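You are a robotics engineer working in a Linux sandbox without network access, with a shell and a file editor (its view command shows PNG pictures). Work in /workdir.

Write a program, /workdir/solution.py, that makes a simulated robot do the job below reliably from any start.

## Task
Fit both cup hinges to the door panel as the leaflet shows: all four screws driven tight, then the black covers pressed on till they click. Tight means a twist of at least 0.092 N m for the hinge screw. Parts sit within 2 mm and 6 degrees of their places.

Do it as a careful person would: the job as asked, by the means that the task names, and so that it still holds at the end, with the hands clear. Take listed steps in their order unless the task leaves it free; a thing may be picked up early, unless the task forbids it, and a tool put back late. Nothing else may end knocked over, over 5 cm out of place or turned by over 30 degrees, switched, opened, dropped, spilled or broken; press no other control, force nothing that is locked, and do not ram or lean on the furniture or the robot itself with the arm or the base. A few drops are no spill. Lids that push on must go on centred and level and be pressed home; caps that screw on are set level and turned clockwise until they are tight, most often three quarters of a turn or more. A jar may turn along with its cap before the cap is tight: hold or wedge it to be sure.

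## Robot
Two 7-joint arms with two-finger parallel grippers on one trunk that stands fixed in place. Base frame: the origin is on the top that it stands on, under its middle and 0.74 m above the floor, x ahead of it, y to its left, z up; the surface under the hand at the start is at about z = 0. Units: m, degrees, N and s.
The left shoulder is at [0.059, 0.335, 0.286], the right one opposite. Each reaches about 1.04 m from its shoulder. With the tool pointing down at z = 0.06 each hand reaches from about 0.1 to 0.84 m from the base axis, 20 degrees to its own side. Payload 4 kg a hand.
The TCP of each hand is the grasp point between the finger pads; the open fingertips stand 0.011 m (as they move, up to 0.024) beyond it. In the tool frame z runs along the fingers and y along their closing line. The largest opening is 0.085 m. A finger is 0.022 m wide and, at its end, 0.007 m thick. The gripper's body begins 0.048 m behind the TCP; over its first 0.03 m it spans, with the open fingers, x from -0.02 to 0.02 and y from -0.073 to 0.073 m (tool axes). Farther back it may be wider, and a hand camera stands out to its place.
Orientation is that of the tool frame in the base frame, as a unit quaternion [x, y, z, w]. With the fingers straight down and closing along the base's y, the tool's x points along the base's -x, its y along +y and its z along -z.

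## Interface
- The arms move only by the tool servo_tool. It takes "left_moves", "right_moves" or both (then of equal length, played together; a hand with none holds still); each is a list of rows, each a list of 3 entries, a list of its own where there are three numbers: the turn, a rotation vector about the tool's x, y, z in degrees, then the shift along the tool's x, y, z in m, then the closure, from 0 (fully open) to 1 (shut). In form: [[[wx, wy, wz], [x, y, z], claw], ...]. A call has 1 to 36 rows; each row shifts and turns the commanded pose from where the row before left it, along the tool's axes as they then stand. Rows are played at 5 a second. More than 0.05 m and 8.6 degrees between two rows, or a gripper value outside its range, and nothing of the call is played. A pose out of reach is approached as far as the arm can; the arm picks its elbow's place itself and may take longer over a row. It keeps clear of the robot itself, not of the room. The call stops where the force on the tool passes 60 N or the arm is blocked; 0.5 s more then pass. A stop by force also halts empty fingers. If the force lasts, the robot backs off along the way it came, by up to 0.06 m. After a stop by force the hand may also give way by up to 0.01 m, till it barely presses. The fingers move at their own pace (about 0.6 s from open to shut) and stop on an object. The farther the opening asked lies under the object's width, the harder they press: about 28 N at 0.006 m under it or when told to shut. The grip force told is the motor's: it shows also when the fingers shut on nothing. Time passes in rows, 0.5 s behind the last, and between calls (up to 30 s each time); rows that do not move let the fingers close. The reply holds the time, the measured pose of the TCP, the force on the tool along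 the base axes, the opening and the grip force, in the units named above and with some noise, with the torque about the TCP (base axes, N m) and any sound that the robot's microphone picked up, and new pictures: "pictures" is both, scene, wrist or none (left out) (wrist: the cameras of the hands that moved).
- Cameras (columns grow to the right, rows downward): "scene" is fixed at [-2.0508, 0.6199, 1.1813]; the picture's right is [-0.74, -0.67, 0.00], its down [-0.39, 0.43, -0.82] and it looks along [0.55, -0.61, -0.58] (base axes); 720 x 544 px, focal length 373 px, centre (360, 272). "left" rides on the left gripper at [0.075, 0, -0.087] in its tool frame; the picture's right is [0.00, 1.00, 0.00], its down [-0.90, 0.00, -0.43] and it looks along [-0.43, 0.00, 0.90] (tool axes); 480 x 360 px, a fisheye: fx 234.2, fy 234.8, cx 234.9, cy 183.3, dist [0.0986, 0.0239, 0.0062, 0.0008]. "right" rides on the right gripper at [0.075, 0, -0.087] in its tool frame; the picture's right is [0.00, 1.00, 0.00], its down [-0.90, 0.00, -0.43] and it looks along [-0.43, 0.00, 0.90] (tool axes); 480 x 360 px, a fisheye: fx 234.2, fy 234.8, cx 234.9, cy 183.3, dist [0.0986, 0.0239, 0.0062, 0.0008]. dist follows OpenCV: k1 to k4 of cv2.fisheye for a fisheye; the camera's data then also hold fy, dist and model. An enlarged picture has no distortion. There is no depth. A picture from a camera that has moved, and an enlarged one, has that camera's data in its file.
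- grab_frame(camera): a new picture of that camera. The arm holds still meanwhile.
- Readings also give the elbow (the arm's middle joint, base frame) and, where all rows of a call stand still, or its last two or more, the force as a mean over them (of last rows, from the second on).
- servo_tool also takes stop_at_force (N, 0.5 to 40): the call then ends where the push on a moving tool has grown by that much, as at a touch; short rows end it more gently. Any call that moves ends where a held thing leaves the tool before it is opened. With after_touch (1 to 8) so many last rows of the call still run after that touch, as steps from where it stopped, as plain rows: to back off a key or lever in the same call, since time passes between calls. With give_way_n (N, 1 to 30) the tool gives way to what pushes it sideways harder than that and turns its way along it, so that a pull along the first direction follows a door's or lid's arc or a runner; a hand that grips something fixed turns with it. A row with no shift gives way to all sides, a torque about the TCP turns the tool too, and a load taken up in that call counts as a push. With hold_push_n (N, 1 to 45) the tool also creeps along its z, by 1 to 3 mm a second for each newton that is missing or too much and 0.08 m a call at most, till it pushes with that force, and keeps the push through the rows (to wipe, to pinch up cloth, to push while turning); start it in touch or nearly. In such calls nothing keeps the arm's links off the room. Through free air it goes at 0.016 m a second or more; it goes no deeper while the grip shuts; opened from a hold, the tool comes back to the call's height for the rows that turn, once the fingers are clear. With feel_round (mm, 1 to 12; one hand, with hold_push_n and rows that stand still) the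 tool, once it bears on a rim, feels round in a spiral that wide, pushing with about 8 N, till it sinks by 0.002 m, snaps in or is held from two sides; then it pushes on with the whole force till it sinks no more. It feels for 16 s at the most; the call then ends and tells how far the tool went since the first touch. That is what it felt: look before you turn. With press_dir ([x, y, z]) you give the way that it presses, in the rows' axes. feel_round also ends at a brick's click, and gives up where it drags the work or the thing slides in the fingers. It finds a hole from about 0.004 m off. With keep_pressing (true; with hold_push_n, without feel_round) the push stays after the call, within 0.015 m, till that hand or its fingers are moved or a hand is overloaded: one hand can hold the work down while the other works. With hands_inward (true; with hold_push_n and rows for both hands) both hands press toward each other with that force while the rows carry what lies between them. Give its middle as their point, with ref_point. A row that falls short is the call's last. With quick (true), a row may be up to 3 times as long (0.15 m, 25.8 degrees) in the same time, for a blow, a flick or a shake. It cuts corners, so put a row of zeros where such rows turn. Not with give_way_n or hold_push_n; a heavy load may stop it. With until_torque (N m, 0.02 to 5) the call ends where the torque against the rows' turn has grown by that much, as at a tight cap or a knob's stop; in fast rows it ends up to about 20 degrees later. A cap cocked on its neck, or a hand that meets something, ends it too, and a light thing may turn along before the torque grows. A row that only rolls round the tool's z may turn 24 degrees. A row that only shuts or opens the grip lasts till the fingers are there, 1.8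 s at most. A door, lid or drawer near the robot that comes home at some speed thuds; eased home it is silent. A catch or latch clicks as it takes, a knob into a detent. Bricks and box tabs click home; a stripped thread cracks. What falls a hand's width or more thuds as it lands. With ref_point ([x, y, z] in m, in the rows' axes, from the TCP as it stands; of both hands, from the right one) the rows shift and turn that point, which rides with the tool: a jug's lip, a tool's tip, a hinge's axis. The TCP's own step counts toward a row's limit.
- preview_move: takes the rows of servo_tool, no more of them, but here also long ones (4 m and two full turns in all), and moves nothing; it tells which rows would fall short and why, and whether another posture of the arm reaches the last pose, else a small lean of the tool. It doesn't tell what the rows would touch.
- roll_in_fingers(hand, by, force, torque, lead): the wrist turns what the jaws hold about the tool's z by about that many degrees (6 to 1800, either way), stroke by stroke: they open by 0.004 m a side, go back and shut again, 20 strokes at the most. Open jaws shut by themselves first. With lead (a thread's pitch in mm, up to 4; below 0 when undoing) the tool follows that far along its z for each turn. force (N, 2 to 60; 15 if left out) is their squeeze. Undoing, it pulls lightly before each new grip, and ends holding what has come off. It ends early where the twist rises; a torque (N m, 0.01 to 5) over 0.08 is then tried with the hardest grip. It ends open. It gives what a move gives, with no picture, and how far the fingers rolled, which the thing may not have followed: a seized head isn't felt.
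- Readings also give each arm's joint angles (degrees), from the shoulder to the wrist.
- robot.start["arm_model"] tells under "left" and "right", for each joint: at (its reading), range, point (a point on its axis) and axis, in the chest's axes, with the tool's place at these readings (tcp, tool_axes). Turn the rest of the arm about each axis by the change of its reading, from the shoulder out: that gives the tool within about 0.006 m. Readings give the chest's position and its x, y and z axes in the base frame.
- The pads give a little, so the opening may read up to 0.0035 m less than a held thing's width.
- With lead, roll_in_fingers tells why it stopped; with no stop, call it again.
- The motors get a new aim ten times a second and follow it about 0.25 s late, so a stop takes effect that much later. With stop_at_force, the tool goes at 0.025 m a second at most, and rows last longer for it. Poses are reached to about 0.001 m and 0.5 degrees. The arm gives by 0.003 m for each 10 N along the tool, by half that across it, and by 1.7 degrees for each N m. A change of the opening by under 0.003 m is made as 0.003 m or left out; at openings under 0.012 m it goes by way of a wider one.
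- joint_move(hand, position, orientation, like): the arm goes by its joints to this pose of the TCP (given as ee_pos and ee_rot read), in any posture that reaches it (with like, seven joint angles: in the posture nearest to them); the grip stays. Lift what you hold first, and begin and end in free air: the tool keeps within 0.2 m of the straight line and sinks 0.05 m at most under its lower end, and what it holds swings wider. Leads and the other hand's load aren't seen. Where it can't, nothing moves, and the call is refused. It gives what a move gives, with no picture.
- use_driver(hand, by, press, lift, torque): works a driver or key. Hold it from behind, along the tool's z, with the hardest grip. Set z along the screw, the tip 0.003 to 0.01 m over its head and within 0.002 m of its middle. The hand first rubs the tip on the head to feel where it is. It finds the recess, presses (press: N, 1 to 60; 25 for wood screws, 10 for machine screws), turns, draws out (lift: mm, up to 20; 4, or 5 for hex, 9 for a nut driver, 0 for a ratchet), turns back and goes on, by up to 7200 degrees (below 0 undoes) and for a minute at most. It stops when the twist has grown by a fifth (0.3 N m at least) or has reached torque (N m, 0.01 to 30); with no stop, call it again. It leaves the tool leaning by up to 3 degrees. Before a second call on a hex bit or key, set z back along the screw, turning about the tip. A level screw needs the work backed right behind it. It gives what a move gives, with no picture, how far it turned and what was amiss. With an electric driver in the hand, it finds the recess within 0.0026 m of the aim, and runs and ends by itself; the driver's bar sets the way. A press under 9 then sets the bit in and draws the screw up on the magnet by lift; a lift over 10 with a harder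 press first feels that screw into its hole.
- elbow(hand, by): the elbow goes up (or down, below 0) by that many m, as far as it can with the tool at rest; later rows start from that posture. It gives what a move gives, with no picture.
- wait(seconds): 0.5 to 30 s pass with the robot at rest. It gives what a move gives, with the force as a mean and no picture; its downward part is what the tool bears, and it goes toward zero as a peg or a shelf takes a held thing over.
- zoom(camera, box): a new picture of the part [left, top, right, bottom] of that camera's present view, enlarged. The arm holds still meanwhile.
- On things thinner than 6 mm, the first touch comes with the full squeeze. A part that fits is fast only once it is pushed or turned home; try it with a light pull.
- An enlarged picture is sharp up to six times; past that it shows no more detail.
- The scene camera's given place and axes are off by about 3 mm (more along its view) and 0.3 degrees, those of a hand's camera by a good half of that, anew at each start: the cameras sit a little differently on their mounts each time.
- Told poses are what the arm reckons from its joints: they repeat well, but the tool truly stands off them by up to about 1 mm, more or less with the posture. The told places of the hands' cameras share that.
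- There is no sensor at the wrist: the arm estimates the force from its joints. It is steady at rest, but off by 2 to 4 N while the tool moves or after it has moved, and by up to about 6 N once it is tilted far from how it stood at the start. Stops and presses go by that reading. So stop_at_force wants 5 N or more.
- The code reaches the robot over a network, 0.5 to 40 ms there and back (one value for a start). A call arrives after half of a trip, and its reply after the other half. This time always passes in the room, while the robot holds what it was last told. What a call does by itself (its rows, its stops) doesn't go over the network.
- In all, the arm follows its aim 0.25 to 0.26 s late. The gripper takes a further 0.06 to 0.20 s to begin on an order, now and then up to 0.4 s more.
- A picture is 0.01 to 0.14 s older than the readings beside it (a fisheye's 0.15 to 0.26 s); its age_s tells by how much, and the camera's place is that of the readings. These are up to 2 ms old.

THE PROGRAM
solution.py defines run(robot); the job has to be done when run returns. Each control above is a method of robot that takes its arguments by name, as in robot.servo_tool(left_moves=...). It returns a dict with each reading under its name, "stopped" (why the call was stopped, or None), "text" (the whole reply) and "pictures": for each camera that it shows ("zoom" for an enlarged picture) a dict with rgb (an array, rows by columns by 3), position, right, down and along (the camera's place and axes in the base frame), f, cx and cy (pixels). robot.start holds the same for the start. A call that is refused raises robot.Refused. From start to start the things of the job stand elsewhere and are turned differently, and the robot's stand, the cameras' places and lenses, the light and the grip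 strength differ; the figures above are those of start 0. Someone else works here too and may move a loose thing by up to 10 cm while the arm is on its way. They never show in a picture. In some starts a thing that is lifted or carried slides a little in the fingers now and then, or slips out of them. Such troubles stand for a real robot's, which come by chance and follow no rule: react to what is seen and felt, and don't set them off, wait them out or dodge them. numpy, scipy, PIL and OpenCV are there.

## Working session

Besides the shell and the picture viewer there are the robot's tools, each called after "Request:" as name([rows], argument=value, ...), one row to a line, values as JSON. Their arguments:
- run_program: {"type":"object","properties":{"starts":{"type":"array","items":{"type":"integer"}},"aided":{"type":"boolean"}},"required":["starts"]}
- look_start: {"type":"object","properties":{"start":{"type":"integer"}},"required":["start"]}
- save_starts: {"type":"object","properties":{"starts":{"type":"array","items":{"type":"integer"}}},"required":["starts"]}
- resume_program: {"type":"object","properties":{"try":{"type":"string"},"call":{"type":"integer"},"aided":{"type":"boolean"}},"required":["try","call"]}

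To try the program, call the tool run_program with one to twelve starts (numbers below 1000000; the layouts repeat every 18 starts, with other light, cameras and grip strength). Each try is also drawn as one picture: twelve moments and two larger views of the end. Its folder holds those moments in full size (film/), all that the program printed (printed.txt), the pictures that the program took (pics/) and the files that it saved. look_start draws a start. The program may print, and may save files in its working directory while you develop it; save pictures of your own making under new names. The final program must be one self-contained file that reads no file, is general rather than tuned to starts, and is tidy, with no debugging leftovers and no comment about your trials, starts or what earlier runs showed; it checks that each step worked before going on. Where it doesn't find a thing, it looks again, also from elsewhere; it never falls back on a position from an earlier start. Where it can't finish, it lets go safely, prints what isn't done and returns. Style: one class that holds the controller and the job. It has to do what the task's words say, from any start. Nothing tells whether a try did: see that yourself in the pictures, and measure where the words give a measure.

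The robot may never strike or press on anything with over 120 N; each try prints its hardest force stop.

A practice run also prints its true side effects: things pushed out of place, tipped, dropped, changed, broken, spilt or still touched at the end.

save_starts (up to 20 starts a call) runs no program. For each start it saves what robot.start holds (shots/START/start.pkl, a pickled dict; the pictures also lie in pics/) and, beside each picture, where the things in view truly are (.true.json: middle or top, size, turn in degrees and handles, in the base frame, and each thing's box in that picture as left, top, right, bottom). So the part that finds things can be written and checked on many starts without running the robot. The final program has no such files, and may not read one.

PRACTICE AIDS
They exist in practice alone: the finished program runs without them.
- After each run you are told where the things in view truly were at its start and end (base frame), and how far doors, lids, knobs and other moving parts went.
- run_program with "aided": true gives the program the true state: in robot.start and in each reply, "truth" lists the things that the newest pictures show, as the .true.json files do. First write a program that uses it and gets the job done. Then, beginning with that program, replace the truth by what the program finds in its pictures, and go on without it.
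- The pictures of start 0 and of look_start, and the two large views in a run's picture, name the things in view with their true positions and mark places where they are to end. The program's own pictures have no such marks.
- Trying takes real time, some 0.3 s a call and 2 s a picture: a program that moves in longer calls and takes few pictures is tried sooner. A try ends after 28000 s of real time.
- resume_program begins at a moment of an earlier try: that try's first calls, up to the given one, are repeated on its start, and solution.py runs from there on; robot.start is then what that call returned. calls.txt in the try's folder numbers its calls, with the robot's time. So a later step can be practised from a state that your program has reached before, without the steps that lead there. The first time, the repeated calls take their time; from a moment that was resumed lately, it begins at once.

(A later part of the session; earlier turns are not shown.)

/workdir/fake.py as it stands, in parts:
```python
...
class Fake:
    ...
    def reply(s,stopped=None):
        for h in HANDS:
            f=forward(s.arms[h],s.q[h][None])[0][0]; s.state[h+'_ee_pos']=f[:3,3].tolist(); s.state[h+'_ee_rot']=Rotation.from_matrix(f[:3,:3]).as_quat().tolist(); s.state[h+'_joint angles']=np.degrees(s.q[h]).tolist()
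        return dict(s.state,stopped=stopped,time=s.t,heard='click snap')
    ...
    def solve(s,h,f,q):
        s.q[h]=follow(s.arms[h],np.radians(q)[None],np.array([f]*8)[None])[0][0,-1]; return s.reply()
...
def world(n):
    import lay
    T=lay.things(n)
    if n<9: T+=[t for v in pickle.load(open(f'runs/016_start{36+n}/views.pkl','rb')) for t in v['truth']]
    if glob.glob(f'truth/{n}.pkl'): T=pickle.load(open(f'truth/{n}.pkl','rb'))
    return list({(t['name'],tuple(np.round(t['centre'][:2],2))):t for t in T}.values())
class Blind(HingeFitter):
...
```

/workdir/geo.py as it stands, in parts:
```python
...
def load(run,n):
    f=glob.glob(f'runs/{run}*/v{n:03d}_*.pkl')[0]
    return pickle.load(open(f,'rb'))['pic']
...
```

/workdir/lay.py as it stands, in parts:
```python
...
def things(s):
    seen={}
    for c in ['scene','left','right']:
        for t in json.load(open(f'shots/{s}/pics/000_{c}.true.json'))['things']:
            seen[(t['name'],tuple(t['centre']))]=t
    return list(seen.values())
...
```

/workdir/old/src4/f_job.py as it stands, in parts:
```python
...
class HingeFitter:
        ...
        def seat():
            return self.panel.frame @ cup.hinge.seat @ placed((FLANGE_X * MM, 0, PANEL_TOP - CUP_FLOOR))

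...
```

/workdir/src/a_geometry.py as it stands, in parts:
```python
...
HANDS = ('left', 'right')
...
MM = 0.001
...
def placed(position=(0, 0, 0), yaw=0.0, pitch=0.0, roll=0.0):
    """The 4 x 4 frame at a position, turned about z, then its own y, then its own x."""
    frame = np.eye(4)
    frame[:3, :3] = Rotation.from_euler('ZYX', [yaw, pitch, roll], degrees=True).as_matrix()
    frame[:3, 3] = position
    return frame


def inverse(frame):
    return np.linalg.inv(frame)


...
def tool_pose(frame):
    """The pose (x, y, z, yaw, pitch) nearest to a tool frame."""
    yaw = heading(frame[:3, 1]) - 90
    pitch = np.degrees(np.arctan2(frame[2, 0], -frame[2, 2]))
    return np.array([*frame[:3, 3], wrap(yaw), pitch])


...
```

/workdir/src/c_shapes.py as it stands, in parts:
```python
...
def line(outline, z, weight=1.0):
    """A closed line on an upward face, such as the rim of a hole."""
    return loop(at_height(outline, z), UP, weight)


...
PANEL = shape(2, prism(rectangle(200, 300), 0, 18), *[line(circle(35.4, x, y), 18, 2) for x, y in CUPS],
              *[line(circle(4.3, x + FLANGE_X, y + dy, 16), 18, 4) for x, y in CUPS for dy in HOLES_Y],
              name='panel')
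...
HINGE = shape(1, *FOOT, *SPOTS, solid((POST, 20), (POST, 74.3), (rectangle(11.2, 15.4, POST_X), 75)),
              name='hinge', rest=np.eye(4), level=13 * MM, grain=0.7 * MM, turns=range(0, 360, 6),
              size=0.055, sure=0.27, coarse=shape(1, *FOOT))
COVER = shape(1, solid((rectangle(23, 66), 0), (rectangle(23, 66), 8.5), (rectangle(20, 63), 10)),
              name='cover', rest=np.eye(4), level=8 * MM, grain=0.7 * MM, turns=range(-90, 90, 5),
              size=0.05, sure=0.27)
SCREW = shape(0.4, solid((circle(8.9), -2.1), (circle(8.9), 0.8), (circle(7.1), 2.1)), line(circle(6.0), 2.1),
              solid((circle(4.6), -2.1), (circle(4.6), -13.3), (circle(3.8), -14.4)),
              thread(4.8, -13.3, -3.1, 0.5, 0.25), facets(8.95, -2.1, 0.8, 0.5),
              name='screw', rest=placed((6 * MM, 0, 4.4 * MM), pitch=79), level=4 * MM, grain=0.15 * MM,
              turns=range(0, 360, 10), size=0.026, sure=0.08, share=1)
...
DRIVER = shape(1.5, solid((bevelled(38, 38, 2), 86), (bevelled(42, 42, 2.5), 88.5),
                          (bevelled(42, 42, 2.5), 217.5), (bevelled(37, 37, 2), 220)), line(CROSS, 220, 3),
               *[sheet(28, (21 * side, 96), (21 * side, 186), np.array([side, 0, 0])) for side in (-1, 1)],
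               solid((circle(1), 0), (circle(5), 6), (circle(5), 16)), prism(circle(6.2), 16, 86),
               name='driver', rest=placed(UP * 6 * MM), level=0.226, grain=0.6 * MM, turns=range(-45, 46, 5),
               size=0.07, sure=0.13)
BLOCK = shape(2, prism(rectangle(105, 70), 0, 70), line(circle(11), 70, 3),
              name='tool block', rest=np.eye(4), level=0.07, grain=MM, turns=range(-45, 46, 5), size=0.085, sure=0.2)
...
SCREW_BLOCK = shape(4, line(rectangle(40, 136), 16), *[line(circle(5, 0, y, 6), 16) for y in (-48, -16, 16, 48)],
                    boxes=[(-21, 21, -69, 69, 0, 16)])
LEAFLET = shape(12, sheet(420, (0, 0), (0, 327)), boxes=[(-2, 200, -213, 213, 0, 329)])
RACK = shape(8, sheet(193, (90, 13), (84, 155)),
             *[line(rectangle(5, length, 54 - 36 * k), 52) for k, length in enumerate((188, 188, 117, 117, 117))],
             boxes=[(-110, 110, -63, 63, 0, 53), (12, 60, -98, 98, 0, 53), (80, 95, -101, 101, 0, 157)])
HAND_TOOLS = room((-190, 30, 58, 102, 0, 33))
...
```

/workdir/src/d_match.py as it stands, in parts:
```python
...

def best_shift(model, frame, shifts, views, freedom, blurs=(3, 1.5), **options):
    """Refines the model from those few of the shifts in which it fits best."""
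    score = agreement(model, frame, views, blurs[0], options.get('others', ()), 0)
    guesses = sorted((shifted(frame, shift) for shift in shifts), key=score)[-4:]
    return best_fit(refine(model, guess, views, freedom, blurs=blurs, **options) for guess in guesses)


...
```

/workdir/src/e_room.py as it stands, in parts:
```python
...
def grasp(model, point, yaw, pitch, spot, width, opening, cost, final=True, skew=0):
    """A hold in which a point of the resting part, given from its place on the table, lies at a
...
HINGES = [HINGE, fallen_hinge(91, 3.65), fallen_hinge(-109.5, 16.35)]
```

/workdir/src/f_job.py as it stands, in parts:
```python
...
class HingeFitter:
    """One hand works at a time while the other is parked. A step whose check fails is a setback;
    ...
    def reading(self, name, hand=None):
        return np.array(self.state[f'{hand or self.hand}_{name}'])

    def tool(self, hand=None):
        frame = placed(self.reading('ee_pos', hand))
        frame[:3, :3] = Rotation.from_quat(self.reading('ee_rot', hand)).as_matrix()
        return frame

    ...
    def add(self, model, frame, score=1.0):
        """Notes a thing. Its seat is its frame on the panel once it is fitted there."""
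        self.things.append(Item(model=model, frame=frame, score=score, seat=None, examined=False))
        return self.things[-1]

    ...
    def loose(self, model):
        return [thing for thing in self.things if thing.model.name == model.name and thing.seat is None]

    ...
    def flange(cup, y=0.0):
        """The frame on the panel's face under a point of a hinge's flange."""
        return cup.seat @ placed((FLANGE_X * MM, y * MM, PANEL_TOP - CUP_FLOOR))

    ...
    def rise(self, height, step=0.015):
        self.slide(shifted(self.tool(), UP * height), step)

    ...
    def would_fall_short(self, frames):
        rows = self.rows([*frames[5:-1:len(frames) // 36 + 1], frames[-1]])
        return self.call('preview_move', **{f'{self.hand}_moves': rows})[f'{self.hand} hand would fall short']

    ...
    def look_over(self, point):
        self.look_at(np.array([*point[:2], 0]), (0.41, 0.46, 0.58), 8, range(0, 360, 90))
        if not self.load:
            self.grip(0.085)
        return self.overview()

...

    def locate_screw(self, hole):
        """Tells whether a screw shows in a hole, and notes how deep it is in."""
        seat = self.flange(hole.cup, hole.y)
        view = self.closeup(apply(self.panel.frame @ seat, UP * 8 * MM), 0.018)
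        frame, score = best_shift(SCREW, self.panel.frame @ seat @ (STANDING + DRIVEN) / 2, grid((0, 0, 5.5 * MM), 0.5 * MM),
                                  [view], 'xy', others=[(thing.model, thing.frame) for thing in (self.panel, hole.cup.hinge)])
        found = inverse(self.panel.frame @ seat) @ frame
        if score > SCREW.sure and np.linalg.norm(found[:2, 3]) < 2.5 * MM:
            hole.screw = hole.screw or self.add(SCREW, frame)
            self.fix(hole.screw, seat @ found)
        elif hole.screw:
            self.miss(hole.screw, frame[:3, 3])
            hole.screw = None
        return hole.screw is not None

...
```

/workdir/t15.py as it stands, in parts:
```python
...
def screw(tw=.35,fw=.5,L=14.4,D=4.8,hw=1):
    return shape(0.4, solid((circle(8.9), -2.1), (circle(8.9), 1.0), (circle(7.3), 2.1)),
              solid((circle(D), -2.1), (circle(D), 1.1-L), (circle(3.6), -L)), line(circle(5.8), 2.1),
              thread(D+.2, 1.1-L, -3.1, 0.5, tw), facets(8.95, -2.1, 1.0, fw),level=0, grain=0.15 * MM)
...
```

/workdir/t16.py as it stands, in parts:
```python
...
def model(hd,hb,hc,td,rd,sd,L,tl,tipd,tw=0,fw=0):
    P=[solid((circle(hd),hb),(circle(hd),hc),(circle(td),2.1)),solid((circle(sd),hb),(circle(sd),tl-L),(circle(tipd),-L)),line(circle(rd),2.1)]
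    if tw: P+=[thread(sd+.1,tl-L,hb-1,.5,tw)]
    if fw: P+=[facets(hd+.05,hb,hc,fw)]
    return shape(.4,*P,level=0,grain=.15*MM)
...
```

```bash
cd /workdir && cat dev/log.py fake.py lib.py lg.sh sv.py tr.py build.sh
```

```text
# ======== development harness (not part of the final program)
import pickle, time, functools, traceback, os
_LOG = open('log.txt', 'w'); _T0 = time.time(); _J = [None]; _N = [0, 0]; _TRUTH = {}
def _w(*a):
    t = _J[0].state.get('time', 0) if _J[0] else 0
    _LOG.write('%6.1f c%-4d ' % (t, _N[0]) + ' '.join(str(x) for x in a) + '\n'); _LOG.flush()
def _d(f): return '(%.1f %.1f %.1f|%.1f %.1f %.1f)' % (*(f[:3, 3] * 1000), *Rotation.from_matrix(f[:3, :3]).as_euler('ZYX', degrees=True))
def _p(f): return '(%.1f %.1f %.1f|%.0f %.0f)' % (*(f[:3, 3] * 1000), *tool_pose(f)[3:])
def _name(m): return next((k for k, v in globals().items() if v is m and k.isupper()), 'joined')
_FITS = []; _VIEWS = []; _CTX = []
def _wrap(name):
    f = getattr(HingeFitter, name)
    @functools.wraps(f)
    def g(self, *a, **k):
        _J[0] = self; _CTX.append(name); t = time.time()
        if name not in ('choose', 'lower', 'hover', 'travel'): _w('>' * len(_CTX), name, self.hand[0], *[getattr(x, 'name', '') for x in a if isinstance(x, Item)])
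        try: r = f(self, *a, **k)
        except Trouble as e:
            if not hasattr(e, 'said'): e.said = 1; _w('!! TROUBLE in', name, ':', e)
            raise
        finally: _CTX.pop()
        if name == 'choose': _w('   choose', len(a[0]), 'finite', sum(o.cost < np.inf for o in a[0]), '->', r and (r.hand, round(r.cost, 2), [_p(s[0]) for s in r.stops]), '%.1fs' % (time.time() - t))
        if name == 'travel': _w('   at', self.hand[0], _p(self.tool()), 'J', self.reading('joint angles').round().astype(int).tolist())
        if name in ('lower', 'hover'): _w('  ', name, r, _p(self.tool()), 'F', self.reading('force').tolist(), 'load', self.load and _d(self.tool() @ self.load.hold))
        if name in ('take', 'locate_load'): _w('   hold', _d(self.load.hold), 'open', self.reading('opening'))
        if name == 'calibrate': _w('   mount', _d(self.mount[self.hand]))
        if name == 'find_parts':
            for th in self.things[3:]: _w('    thing', _name(th.model), _d(th.frame), round(float(th.score), 2))
        return r
    setattr(HingeFitter, name, g)
for _n in [n for n in '''calibrate park travel choose lower hover look_at find_panel find_furnishings find_parts survey search locate locate_driver locate_panel locate_load
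 fetch take bring set_down fit_hinge stand_screw drive_screw withdraw return_driver fit_cover regroup release check_screw'''.split() if hasattr(HingeFitter, n)]: _wrap(_n)
_call0 = HingeFitter.call
def _call(self, name, **k):
    _J[0] = self; r = _call0(self, name, **k); _N[0] += 1
    for t in r.get('truth', []) or []: _TRUTH[(t['name'], tuple(t['centre']))] = t
    if name in ('zoom', 'grab_frame'):
        pic = r['pictures']['zoom' if name == 'zoom' else k['camera']]
        _N[1] += 1; tr = [t for t in r.get('truth', []) or []]
        rec = dict(n=_N[1], call=_N[0], ctx=list(_CTX), hand=self.hand, tool=self.tool(), opening=float(self.reading('opening')), cam=self.tool() @ self.mount[self.hand], truth=tr,
                   pic={**pic, 'rgb': cv2.imencode('.jpg', np.ascontiguousarray(np.asarray(pic['rgb'], np.uint8)[..., ::-1]), [cv2.IMWRITE_JPEG_QUALITY, 97, cv2.IMWRITE_JPEG_SAMPLING_FACTOR, cv2.IMWRITE_JPEG_SAMPLING_FACTOR_444])[1]},
                   hold=self.load and self.load.hold.copy(), load=self.load and _name(self.load.thing.model), things=[(_name(t.model), t.frame.copy(), None if t.seat is None else t.seat.copy()) for t in self.things])
        with open('views.pk', 'ab') as f: pickle.dump(rec, f)
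        if _CTX and _CTX[-1] not in ('survey', 'search', 'calibrate', 'find_panel'):
            _w('   view', _N[1], [(t['name'].split()[-1], *[round(c * 1000) for c in t['centre']], t.get('yaw'), t.get('tilt')) for t in tr if any(s in t['name'] for s in ('hinge screw', 'cup hinge', 'cover', 'laminated', 'tool block')) or t['name'] == 'electric cross screwdriver'] if tr else '')
    elif r.get('stopped') or r.get('heard') or name != 'servo_tool' or (_CTX and _CTX[-1] in ('withdraw', 'fit_cover')):
        _w('   *', name, 'stop:', (r.get('stopped') or '')[:90], 'heard:', r.get('heard'), 'turned', r.get('turned'), _p(self.tool()), 'F', self.reading('force').tolist(), 'T', self.reading('wrist_torque').tolist(), 'open', self.reading('opening'))
        if name == 'use_driver': _w('   text', r['text'][:100].replace('\n', ' '), {a: b for a, b in r.items() if not a.startswith(('left', 'right', 'chest', 'text', 'pictures', 'truth'))})
    return r
HingeFitter.call = _call
_DEPTH = [0]
def _wrapf(name):
    f = globals()[name]
    def g(*a, **k):
        _DEPTH[0] += 1
        try: r = f(*a, **k)
        finally: _DEPTH[0] -= 1
        if not _DEPTH[0] and _CTX and _CTX[-1] not in ('find_parts',) and r[0] is not None:
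            m = _name(a[0]) if isinstance(a[0], Item) else 'ORANGE'
            _w('   fit', name, m, _d(r[0]), '%.2f' % r[1], 'from', _d(a[1]) if isinstance(a[1], np.ndarray) and a[1].shape == (4, 4) else '')
            with open('fits.pk', 'ab') as o: pickle.dump(dict(n=_N[1], ctx=list(_CTX), model=m, frame=r[0], score=r[1], guess=a[1] if isinstance(a[1], np.ndarray) else None), o)
        return r
    globals()[name] = g
for _n in ('refine', 'match', 'sweep', 'orange_handle'): _wrapf(_n)
_run0 = run
def run(robot):
    try: _run0(robot)
    except Exception: _w(traceback.format_exc()); print(traceback.format_exc()[-600:])
    _w('END real', round(time.time() - _T0), 'cpu', round(time.process_time()))
    print('sim', _J[0].state.get('time'), 'real', round(time.time() - _T0), 'calls', _N)
# kinematic stand-in for the robot with perfect sight: exercises the planner only
import sys,pickle,time,glob,types
exec(compile(open('/workdir/solution.py').read().split('# ======== development')[0],'solution.py','exec'))
np.set_printoptions(precision=3,suppress=True,linewidth=170)
class Fake:
    class Refused(Exception): pass
    def __init__(s,start):
        s.start=start; s.state={k:v for k,v in start.items() if k not in('pictures',)}; s.arms={h:arm_model(start,h) for h in HANDS}
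        s.q={h:np.radians(start[h+'_joint angles']) for h in HANDS}; s.width=0; s.t=0
    def reply(s,stopped=None):
        for h in HANDS:
            f=forward(s.arms[h],s.q[h][None])[0][0]; s.state[h+'_ee_pos']=f[:3,3].tolist(); s.state[h+'_ee_rot']=Rotation.from_matrix(f[:3,:3]).as_quat().tolist(); s.state[h+'_joint angles']=np.degrees(s.q[h]).tolist()
        return dict(s.state,stopped=stopped,time=s.t,heard='click snap')
    def servo_tool(s,left_moves=None,right_moves=None,**k):
        h='left' if left_moves else 'right'; rows=left_moves or right_moves; a=s.arms[h]
        f=forward(a,s.q[h][None])[0][0]; F=[]
        for w,t,c in rows:
            assert np.linalg.norm(w)<=8.6 and np.linalg.norm(t)<=.05,(w,t)
            d=placed(t); d[:3,:3]=Rotation.from_rotvec(w,degrees=True).as_matrix(); f=f@d; F.append(f)
        q,_,m=follow(a,s.q[h][None],np.array(F+[f])[None]); s.q[h]=q[0,-1]; s.t+=len(rows)/5+.5
        sl=np.degrees(np.minimum(q-a.limits[:,0],a.limits[:,1]-q)).min()
        if sl<1: print('   LIMIT',h,np.degrees(s.q[h]).round())
        s.state[h+'_opening']=max(.085*(1-c),s.width if c==1 else 0); return s.reply()
    def solve(s,h,f,q):
        s.q[h]=follow(s.arms[h],np.radians(q)[None],np.array([f]*8)[None])[0][0,-1]; return s.reply()
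    def joint_move(s,hand,position,orientation,like):
        print('   joint_move',hand,np.degrees(s.q[hand]).round(),np.round(s.state[hand+'_ee_pos'],2)); f=placed(position); f[:3,:3]=Rotation.from_quat(orientation).as_matrix(); return s.solve(hand,f,np.array(like,float))
    def elbow(s,hand,by):
        a=s.arms[hand]; q=s.q[hand]; f=forward(a,q[None])[0][0]
        for _ in range(150):
            _,J,pl=forward(a,q[None]); n=np.linalg.svd(J[0])[2][-1]*.03
            c=max((q+n,q-n),key=lambda x:forward(a,x[None])[2][0,3,2])
            c=follow(a,c[None],f[None,None])[0][0,-1]
            if forward(a,c[None])[2][0,3,2]<=pl[0,3,2] or np.minimum(c-a.limits[:,0],a.limits[:,1]-c).min()<.05: break
            q=c
        if V: print('   elbow',np.degrees(s.q[hand]).round(),np.degrees(q).round())
        s.q[hand]=q; return s.reply()
def world(n):
    import lay
    T=lay.things(n)
    if n<9: T+=[t for v in pickle.load(open(f'runs/016_start{36+n}/views.pkl','rb')) for t in v['truth']]
    if glob.glob(f'truth/{n}.pkl'): T=pickle.load(open(f'truth/{n}.pkl','rb'))
    return list({(t['name'],tuple(np.round(t['centre'][:2],2))):t for t in T}.values())
class Blind(HingeFitter):
    def calibrate(s): pass
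    def overview(s): print('   look',s.hand[0],tool_pose(s.tool()).round(2)) if V else 0
    def tiles(s,p): return []
    def T(s,name): return [t for t in s.truth if t['name'].startswith(name)]
    def find_panel(s,spots):
        s.look_over(spots[0]); t=s.T('lamin')[0]; s.panel=s.panel or s.add(PANEL,placed((*t['centre'][:2],0),t['yaw']+90)); return []
    def find_furnishings(s,views):
        w=np.array([*s.T('plywood')[0]['centre'][:2],0]); L=s.T('door hinges'); L=np.array([*L[0]['centre'][:2],0]) if L else w+(.15,.435,0)
        s.add(LEAFLET,placed(L-(.0965,0,0),0,36.2)); s.add(RACK,placed(w-(.087,0,0))); s.add(SCREW_BLOCK,placed(w+(-.277,.435,0)))
        s.block=s.add(BLOCK,placed(w+(-.042,.653,0))); s.driver=s.add(DRIVER,s.block.frame@DRIVER.rest)
        s.wall.frame=placed((L[0]+.0935,0,0)); s.unseen.frame=placed((0,w[1]-.1,0))
    def find_parts(s,tiles):
        for t in s.T('cup hinge')[:2]: s.add(HINGE,placed((*t['centre'][:2],0),t['yaw']+90))
        for t in s.T('hinge cover')[:2]: s.add(COVER,placed((*t['centre'][:2],0),t['yaw']+90))
        for t in s.T('hinge screw')[:4]: s.add(SCREW,placed((*t['centre'][:2],0.01*(t['centre'][2]>.01)),t['yaw']+180)@LYING)
        while len(s.loose(SCREW))<4: s.add(SCREW,placed((.2,s.panel.frame[1,3]-.2-.03*len(s.loose(SCREW)),0))@LYING)
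    def locate(s,thing,reach): thing.examined=True
    def locate_driver(s): pass
    def locate_load(s): pass
    def locate_panel(s,cup,spared=None): return [None]
    def closeup(s,*a): pass
    def take(s,o):
        s.robot.width=o.grasp.width
        print('  take',o.thing.model.name,(o.thing.frame[:2,3]*1000).round(),o.hand[0],'pose',tool_pose(o.stops[0][0])[3:].round(),'->',tool_pose(o.stops[1][0])[3:].round(),'cost %.1f'%o.cost,'RELAY' if len(o.goal.way)==2 else '','%.0fs'%(time.process_time()-T0)) if V or o.cost>4 else s.line.append(o.thing.model.name[0]+o.hand[0]+'*'*(len(o.goal.way)==2))
        super().take(o)
    def lower(s,depth,force=6,step=MM):
        if s.load and force!=0:
            m=s.load.thing.model; z=(s.tool()@s.load.hold)[2,3]; depth=min(depth,z-{HINGE:.0065,SCREW:.0224,DRIVER:.006,COVER:.018}[m])
        return super().lower(depth,force,step)
    def call(s,name,**k):
        if name=='use_driver': s.rise(-.019); return s.state
        return super().call(name,**k)
refine=lambda m,f,*a,**k:(f,1.0)
match=lambda m,f,*a,**k:(f,1.0)
V=len(sys.argv)==2
for n in map(int,sys.argv[1:]):
    T0=time.process_time(); r=Fake(pickle.load(open(f'shots/{n}/start.pkl','rb'))); j=Blind(r); j.truth=world(n); j.line=[]
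    print('layout',n); j.run(); print('  ',' '.join(j.line),'sim %.0f cpu %.0f'%(r.t,time.process_time()-T0))
import glob,pickle,time,json,os,sys
for f in sorted(glob.glob('/workdir/src/[a-m]_*.py')): exec(compile(open(f).read(),f,'exec'))
from mont import montage
np.set_printoptions(precision=4,suppress=True,linewidth=170)
def old(run,n): return as_view(pickle.load(open(glob.glob(f'runs/{run}*/v{n:03d}_*.pkl')[0],'rb'))['pic'])
def draw(view,items,scale=2,others=(),text=''):
    im=cv2.resize(view.rgb[...,::-1],None,fx=scale,fy=scale,interpolation=cv2.INTER_CUBIC)
    for k,(m,f) in enumerate(items):
        p,_,_=outline(m,f,view,others)
        for u in (project(view,apply(f,p))+0.5)*scale-0.5:
            if abs(u).max()<5000: cv2.circle(im,(int(u[0]*16),int(u[1]*16)),12,(0,255,0),-1,cv2.LINE_AA,4)
    cv2.putText(im,text,(3,14),0,0.5,(0,255,255),1)
    return im
def desc(f): return (f[:3,3]*1000).round(2).tolist(), Rotation.from_matrix(f[:3,:3]).as_euler('ZYX',degrees=True).round(1).tolist()
def rec(run): return pickle.load(open(glob.glob(f'runs/{run}*/views.pkl')[0],'rb'))
def ground(v,z,px=(240,240)):
    d=v.frame[:3,:3]@np.array([*((np.array(px)-v.centre)/v.focus),1]); return v.frame[:3,3]+d*(z-v.frame[2,3])/d[2]
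def truth(V,name):
    return list({tuple(t['centre']):t for v in V for t in v['truth'] if t['name'].startswith(name)}.values())
def loadpk(path):
    out=[]
    with open(path,'rb') as f:
        while True:
            try: out.append(pickle.load(f))
            except EOFError: return out
def rundir(run): return sorted(glob.glob(f'/workdir/runs/{run}*'))[0]
def views(run):
    R={r['n']:r for r in loadpk(rundir(run)+'/views.pk')}
    return R
def V_(r,mask=True,load=False):
    front=[(fingers(round(r['opening']/MM)),r['tool'])] if mask else []
    if load and r['load']: front.append((globals()[r['load']],r['tool']@r['hold']))
    return as_view({**r['pic'],'rgb':cv2.imdecode(r['pic']['rgb'],1)[...,::-1]},r['cam'] if 'cam' in r else told_camera(r['pic'])@placed(r['offset']),front)
RUNS=lambda p:[d[len('/workdir/runs/'):] for d in sorted(glob.glob('/workdir/runs/'+p+'*'))]
#!/bin/bash
# lg.sh RUN [from] [to] : condensed log
f=$(ls -d /workdir/runs/$1*|head -1)/log.txt
grep -v -e 'thing SCREW' -e 'thing PANEL' -e 'thing LEAF' -e 'thing RACK' -e 'thing SCREW_B' -e 'thing BLOCK' -e 'thing DRIVER' -e ' view ' -e 'look_at' -e ' choose ' -e '> release' -e '> locate' -e 'refine PANEL' -e 'fit sweep' -e '> park' -e '\* elbow' $f | awk -v a=${2:-0} -v b=${3:-99999} '$1>=a && $1<=b' | sed -e 's/stopped in row/row/; s/the force on the tool changed by as much as was asked; the//; s/heard: None//; s/turned None//; s/  */ /g' | cut -c1-${W:-190}
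# sv.py RUN cols scale n1 n2 ... : montage of stored views, with the fits made on them ('-' prefix: no overlay)
from lib import *
run,cols,scale=sys.argv[1],int(sys.argv[2]),float(sys.argv[3]); R=views(run)
try: F=loadpk(rundir(run)+'/fits.pk')
except FileNotFoundError: F=[]
ims=[]
for a in sys.argv[4:]:
    n=abs(int(a)); r=R[n]; v=V_(r)
    items=[] if a[0]=='-' else [(globals()[f['model']],f['frame']) for f in F if f['n']==n and f['model'] in globals() and f['model']!='ORANGE'][-1:]
    ims.append(draw(v,items,scale,text=f"{n} {r['ctx'][-1]}"))
h=max(i.shape[0] for i in ims); w=max(i.shape[1] for i in ims)
ims=[cv2.copyMakeBorder(i,0,h-i.shape[0],0,w-i.shape[1],0) for i in ims]
while len(ims)%cols: ims.append(ims[0]*0)
cv2.imwrite('pics/m1.png',np.vstack([np.hstack(ims[k:k+cols]) for k in range(0,len(ims),cols)]))
# tr.py RUN name [a b]: changes of the truth for things whose name contains `name`
from lib import *
R=views(sys.argv[1]); last=None; a,b=(int(x) for x in (sys.argv[3:5] or (0,9999)))
for n,r in R.items():
    s=sorted((*[round(c*1000) for c in t['centre']],round(t['yaw']),t['tilt']) for t in r['truth'] if sys.argv[2] in t['name'] and 'yaw' in t)
    if s and s!=last and a<=n<=b: print(n,'c%d'%r['call'],r['ctx'][-1],*s)
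    last=s or last
#!/bin/bash
cd /workdir && cat src/[a-z]_*.py "$@" > solution.py && python -c "import ast;ast.parse(open('solution.py').read())" && wc -l solution.py
```

```bash
cd /workdir && cat > dev/log.py <<'EOF'


# ======== development harness (not part of the final program)
import pickle, time, functools, traceback, os
_LOG = open('log.txt', 'w'); _T0 = time.time(); _J = [None]; _N = [0, 0]
HINGE1, HINGE2 = HINGES[1:3]
def _w(*a):
    t = _J[0].state.get('time', 0) if _J[0] else 0
    _LOG.write('%6.1f c%-4d ' % (t, _N[0]) + ' '.join(str(x) for x in a) + '\n'); _LOG.flush()
def _d(f): return '(%.1f %.1f %.1f|%.1f %.1f %.1f)' % (*(f[:3, 3] * 1000), *Rotation.from_matrix(f[:3, :3]).as_euler('ZYX', degrees=True))
def _p(f): return '(%.1f %.1f %.1f|%.0f %.0f)' % (*(f[:3, 3] * 1000), *tool_pose(f)[3:])
def _name(m): return next((k for k, v in globals().items() if v is m and k.isupper()), 'joined')
_CTX = []; _QUIET = ('choose', 'feel', 'hover', 'travel', 'insert', 'note')
def _wrap(name):
    f = getattr(HingeFitter, name)
    @functools.wraps(f)
    def g(self, *a, **k):
        _J[0] = self; _CTX.append(name); t = time.time()
        if name not in _QUIET: _w('>' * len(_CTX), name, self.hand[0], *[getattr(x, 'name', '') for x in a if isinstance(x, Item)])
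        try: r = f(self, *a, **k)
        except Trouble as e:
            if not hasattr(e, 'said'): e.said = 1; _w('!! TROUBLE in', name, ':', e)
            raise
        finally: _CTX.pop()
        if name == 'choose': _w('   choose', len(a[0]), 'finite', sum(o.cost < np.inf for o in a[0]), '->', r and (r.hand, round(r.cost, 2), [_p(s[0]) for s in r.stops]), '%.1fs' % (time.time() - t))
        if name == 'travel': _w('   at', self.hand[0], _p(self.tool()), 'J', self.reading('joint angles').round().astype(int).tolist())
        if name in ('feel', 'hover'): _w('  ', name, r, _p(self.tool()), 'F', self.reading('force').tolist(), 'load', self.load and _d(self.tool() @ self.load.hold))
        if name in ('take', 'locate_load') and self.load: _w('   hold', r, _d(self.load.hold), 'off', _d(inverse(self.load.grasp.hold) @ self.load.hold), 'open', self.reading('opening'))
        if name in ('locate', 'locate_driver', 'locate_screw', 'locate_load', 'take') and not r: _w('!! FALSE from', name)
        if name == 'locate_screw' and r: _w('   screw seat', _d(inverse(self.flange(a[0].cup, a[0].y)) @ a[0].screw.seat))
        if name == 'calibrate': _w('   mount', _d(self.mount[self.hand]))
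        if name == 'find_parts':
            for th in self.things[3:]:
                if th.model.name: _w('    thing', _name(th.model), _d(th.frame), round(float(th.score), 2), 'fitted' * (th.seat is not None))
        return r
    setattr(HingeFitter, name, g)
for _n in '''calibrate park travel choose feel hover insert look_at find find_furnishings find_parts survey search locate locate_driver locate_panel locate_load locate_screw
 fetch take bring set_down put_aside fit_hinge stand_screw drive_screw withdraw return_driver fit_cover release start_afresh let_go'''.split(): _wrap(_n)
_call0 = HingeFitter.call
def _call(self, name, **k):
    _J[0] = self; r = _call0(self, name, **k); _N[0] += 1
    if name in ('zoom', 'grab_frame'):
        pic = r['pictures']['zoom' if name == 'zoom' else k['camera']]
        _N[1] += 1; tr = [t for t in r.get('truth', []) or []]
        rec = dict(n=_N[1], call=_N[0], ctx=list(_CTX), hand=self.hand, tool=self.tool(), opening=float(self.reading('opening')), cam=self.tool() @ self.mount[self.hand], truth=tr,
                   pic={**pic, 'rgb': cv2.imencode('.jpg', np.ascontiguousarray(np.asarray(pic['rgb'], np.uint8)[..., ::-1]), [cv2.IMWRITE_JPEG_QUALITY, 97, cv2.IMWRITE_JPEG_SAMPLING_FACTOR, cv2.IMWRITE_JPEG_SAMPLING_FACTOR_444])[1]},
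                   hold=self.load and self.load.hold.copy(), load=self.load and _name(self.load.thing.model), things=[(_name(t.model), t.frame.copy(), None if t.seat is None else t.seat.copy()) for t in self.things])
        with open('views.pk', 'ab') as f: pickle.dump(rec, f)
        if _CTX and _CTX[-1] not in ('survey', 'search', 'calibrate', 'find'):
            _w('   view', _N[1], [(t['name'].split()[-1], *[round(c * 1000) for c in t['centre']], t.get('yaw'), t.get('tilt')) for t in tr if any(s in t['name'] for s in ('hinge screw', 'cup hinge', 'cover', 'laminated', 'tool block')) or t['name'] == 'electric cross screwdriver'] if tr else '')
    elif name == 'preview_move':
        if r[f'{self.hand} hand would fall short']: _w('!! preview', r['text'][:200].replace('\n', ' '))
    elif r.get('stopped') or r.get('heard') or name not in ('servo_tool', 'wait') or (_CTX and _CTX[-1] in ('withdraw', 'fit_cover')):
        _w('   *', name, 'stop:', (r.get('stopped') or '')[:90], 'heard:', r.get('heard'), 'turned', r.get('turned'), _p(self.tool()), 'F', self.reading('force').tolist(), 'T', self.reading('wrist_torque').tolist(), 'open', self.reading('opening'))
        if name == 'use_driver': _w('   text', r['text'][:100].replace('\n', ' '), {a: b for a, b in r.items() if not a.startswith(('left', 'right', 'chest', 'text', 'pictures', 'truth'))})
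    return r
HingeFitter.call = _call
_DEPTH = [0]
def _wrapf(name):
    f = globals()[name]
    def g(*a, **k):
        _DEPTH[0] += 1
        try: r = f(*a, **k)
        finally: _DEPTH[0] -= 1
        if not _DEPTH[0] and _CTX and _CTX[-1] not in ('find_parts',) and r[0] is not None:
            m = _name(a[0]) if isinstance(a[0], Item) else 'ORANGE'
            _w('   fit', 'v%d' % _N[1], name, m, _d(r[0]), '%.2f' % r[1], 'from', _d(a[1]) if isinstance(a[1], np.ndarray) and a[1].shape == (4, 4) else '')
            with open('fits.pk', 'ab') as o: pickle.dump(dict(n=_N[1], ctx=list(_CTX), model=m, frame=r[0], score=r[1], guess=a[1] if isinstance(a[1], np.ndarray) else None), o)
        return r
    globals()[name] = g
for _n in ('refine', 'match', 'sweep', 'orange_handle', 'best_shift'): _wrapf(_n)
_glitter0 = glitter
def glitter(*a):
    r = _glitter0(*a); _w('   glitter %.3f' % r); return r
_run0 = run
def run(robot):
    try: _run0(robot)
    except Exception: _w(traceback.format_exc()); print(traceback.format_exc()[-600:])
    _w('END real', round(time.time() - _T0), 'cpu', round(time.process_time()))
    print('sim', _J[0].state.get('time'), 'real', round(time.time() - _T0), 'calls', _N)
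EOF
python - <<'EOF'
import re
s=open('/workdir/fake.py').read()
a=s.index('class Blind'); 
s=s[:a]+'''class Blind(HingeFitter):
    def calibrate(s): pass
    def overview(s): print('   look',s.hand[0],tool_pose(s.tool()).round(2)) if V else 0
    def tiles(s,p): return []
    def T(s,name): return [t for t in s.truth if t['name'].startswith(name)]
    def find_panel(s,spots):
        s.look_over(spots[0]); t=s.T('lamin')[0]; s.panel=s.panel or s.add(PANEL,placed((*t['centre'][:2],0),t['yaw']+90)); return []
    def find_furnishings(s,views):
        w=np.array([*s.T('plywood')[0]['centre'][:2],0]); L=s.T('door hinges'); L=np.array([*L[0]['centre'][:2],0]) if L else w+(.15,.435,0)
        s.add(LEAFLET,placed(L-(.0965,0,0),0,36.2)); s.add(RACK,placed(w-(.087,0,0))); s.add(SCREW_BLOCK,placed(w+(-.277,.435,0)))
        s.block=s.add(BLOCK,placed(w+(-.042,.653,0))); s.driver=s.add(DRIVER,s.block.frame@DRIVER.rest); s.add(HAND_TOOLS,s.block.frame)
        s.wall.frame=placed((L[0]+.0935,0,0)); s.unseen.frame=placed((0,w[1]-.1,0))
    def find_parts(s,tiles,hinges):
        if s.loose(COVER): return
        for t in s.T('cup hinge')[:2]: s.add(HINGE,placed((*t['centre'][:2],0),t['yaw']+90))
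        for t in s.T('hinge cover')[:2]: s.add(COVER,placed((*t['centre'][:2],0),t['yaw']+90))
        for t in s.T('hinge screw')[:4]: s.add(SCREW,placed((*t['centre'][:2],0.01*(t['centre'][2]>.01)),t['yaw']+180)@SCREW.rest)
        while len(s.loose(SCREW))<4: s.add(SCREW,placed((.2,s.panel.frame[1,3]-.2-.03*len(s.loose(SCREW)),0))@SCREW.rest)
    def locate(s,thing): thing.examined=True; return True
    def locate_driver(s): return True
    def locate_load(s): return True
    def locate_panel(s,seat): pass
    def locate_screw(s,hole): return hole.screw is not None
    def closeup(s,*a): pass
    def take(s,o):
        s.robot.width=o.grasp.width
        print('  take',o.thing.model.name,(o.thing.frame[:2,3]*1000).round(),o.hand[0],'pose',tool_pose(o.stops[0][0])[3:].round(),'->',tool_pose(o.stops[1][0])[3:].round(),'cost %.1f'%o.cost,'RELAY' if len(o.goal.way)==2 else '','%.0fs'%(time.process_time()-T0)) if V or o.cost>4 else s.line.append(o.thing.model.name[0]+o.hand[0]+'*'*(len(o.goal.way)==2))
        return super().take(o)
    def feel(s,height,force=8,step=4*MM):
        if s.load:
            m=s.load.thing.model; z=(s.tool()@s.load.hold)[2,3]; height=max(height,{HINGE:.0065,SCREW:.0224 if (s.tool()@s.load.hold)[2,2]<.9 else .0313,DRIVER:.006,COVER:.018}[m]-z)
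        return super().feel(height,force,step)
    def call(s,name,**k):
        if name=='use_driver': s.rise(-.019); return s.state
        return super().call(name,**k)
refine=lambda m,f,*a,**k:(f,1.0)
match=lambda m,f,*a,**k:(f,1.0)
V=len(sys.argv)==2
for n in map(int,sys.argv[1:]):
    T0=time.process_time(); r=Fake(pickle.load(open(f'shots/{n}/start.pkl','rb'))); j=Blind(r); j.truth=world(n); j.line=[]
    print('layout',n); j.run(); print('  ',' '.join(j.line),'sim %.0f cpu %.0f'%(r.t,time.process_time()-T0))
'''
s=s.replace("    def solve(s,h,f,q):","    def preview_move(s,**k): return {h+' hand would fall short':False for h in HANDS}\n    def wait(s,**k): return s.reply()\n    def solve(s,h,f,q):")
open('/workdir/fake.py','w').write(s)
EOF
./build.sh dev/log.py && timeout 550 python fake.py 0 2>&1 | tail -50
```

```text
1680 solution.py
  take hinge [382.  30.] l pose [-6.  3.] -> [0. 0.] cost 0.7  3s
Trying to fit the right hinge: the hinge does not sit true in its cup.
  take hinge [382.  30.] l pose [-6.  3.] -> [0. 0.] cost 0.7  4s
Trying to fit the right hinge: the hinge does not sit true in its cup.
  take hinge [382.  30.] l pose [-6.  3.] -> [0. 0.] cost 0.6  4s
Trying to fit the right hinge: the hinge does not sit true in its cup.
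   elbow [-19.   8.  43.  92.  -5.  82.   8.] [-50.   7.   7.  91.  -1.  82.   2.]
  take hinge [382.  30.] l pose [84.  0.] -> [90.  0.] cost 1.9  5s
   elbow [ 17.  38. -37.  98.  24.  55.  33.] [42. 33.  2. 99. -4. 51. 58.]
Trying to fit the right hinge: the hinge does not sit true in its cup.
  take hinge [382.  30.] l pose [-6.  3.] -> [0. 0.] cost 0.7  5s
Trying to fit the right hinge: the hinge does not sit true in its cup.
  take hinge [382.  30.] l pose [-6.  3.] -> [0. 0.] cost 0.4  6s
Trying to fit the right hinge: the hinge does not sit true in its cup.
  take hinge [382.  30.] l pose [-6.  3.] -> [0. 0.] cost 0.5  6s
Trying to fit the right hinge: the hinge does not sit true in its cup.
   elbow [-16.   8.  47.  92.  -6.  82.   8.] [-50.   7.   7.  91.  -1.  82.   2.]
  take hinge [382.  30.] l pose [84.  0.] -> [90.  0.] cost 1.7  7s
   elbow [ 17.  38. -37.  98.  24.  55.  33.] [42. 33.  2. 99. -4. 51. 58.]
Trying to fit the right hinge: the hinge does not sit true in its cup.
  take hinge [382.  30.] l pose [-6.  3.] -> [0. 0.] cost 0.6  8s
Trying to fit the right hinge: the hinge does not sit true in its cup.
  take hinge [382.  30.] l pose [-6.  3.] -> [0. 0.] cost 0.5  8s
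Trying to fit the right hinge: the hinge does not sit true in its cup.
  take hinge [382.  30.] l pose [-6.  3.] -> [0. 0.] cost 0.5  9s
Trying to fit the right hinge: the hinge does not sit true in its cup.
   elbow [-16.   8.  47.  92.  -6.  82.   8.] [-50.   7.   7.  91.  -1.  82.   2.]
  take hinge [382.  30.] l pose [-96.   0.] -> [-90.   0.] cost 1.8  10s
Trying to fit the right hinge: the hinge does not sit true in its cup.
  take hinge [382.  30.] l pose [84.  0.] -> [90.  0.] cost 1.6  10s
   elbow [  8.  46. -56.  97.  40.  62.  20.] [42. 33.  2. 99. -4. 51. 58.]
Trying to fit the right hinge: the hinge does not sit true in its cup.
  take hinge [382.  30.] l pose [-6.  3.] -> [0. 0.] cost 0.7  11s
Trying to fit the right hinge: the hinge does not sit true in its cup.
  take hinge [382.  30.] l pose [-6.  3.] -> [0. 0.] cost 0.6  11s
Trying to fit the right hinge: the hinge does not sit true in its cup.
   elbow [-16.   8.  47.  92.  -6.  82.   8.] [-49.   7.   8.  91.  -1.  82.   2.]
Not done: fit the right hinge.
Not done: fit the left hinge.
Not done: set the right screw of the right hinge.
Not done: set the left screw of the right hinge.
Not done: set the right screw of the left hinge.
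Not done: set the left screw of the left hinge.
Not done: tighten the right screw of the right hinge.
Not done: tighten the left screw of the right hinge.
Not done: tighten the right screw of the left hinge.
Not done: tighten the left screw of the left hinge.
Not done: press the cover on the right hinge.
Not done: press the cover on the left hinge.
    sim 579 cpu 12
```

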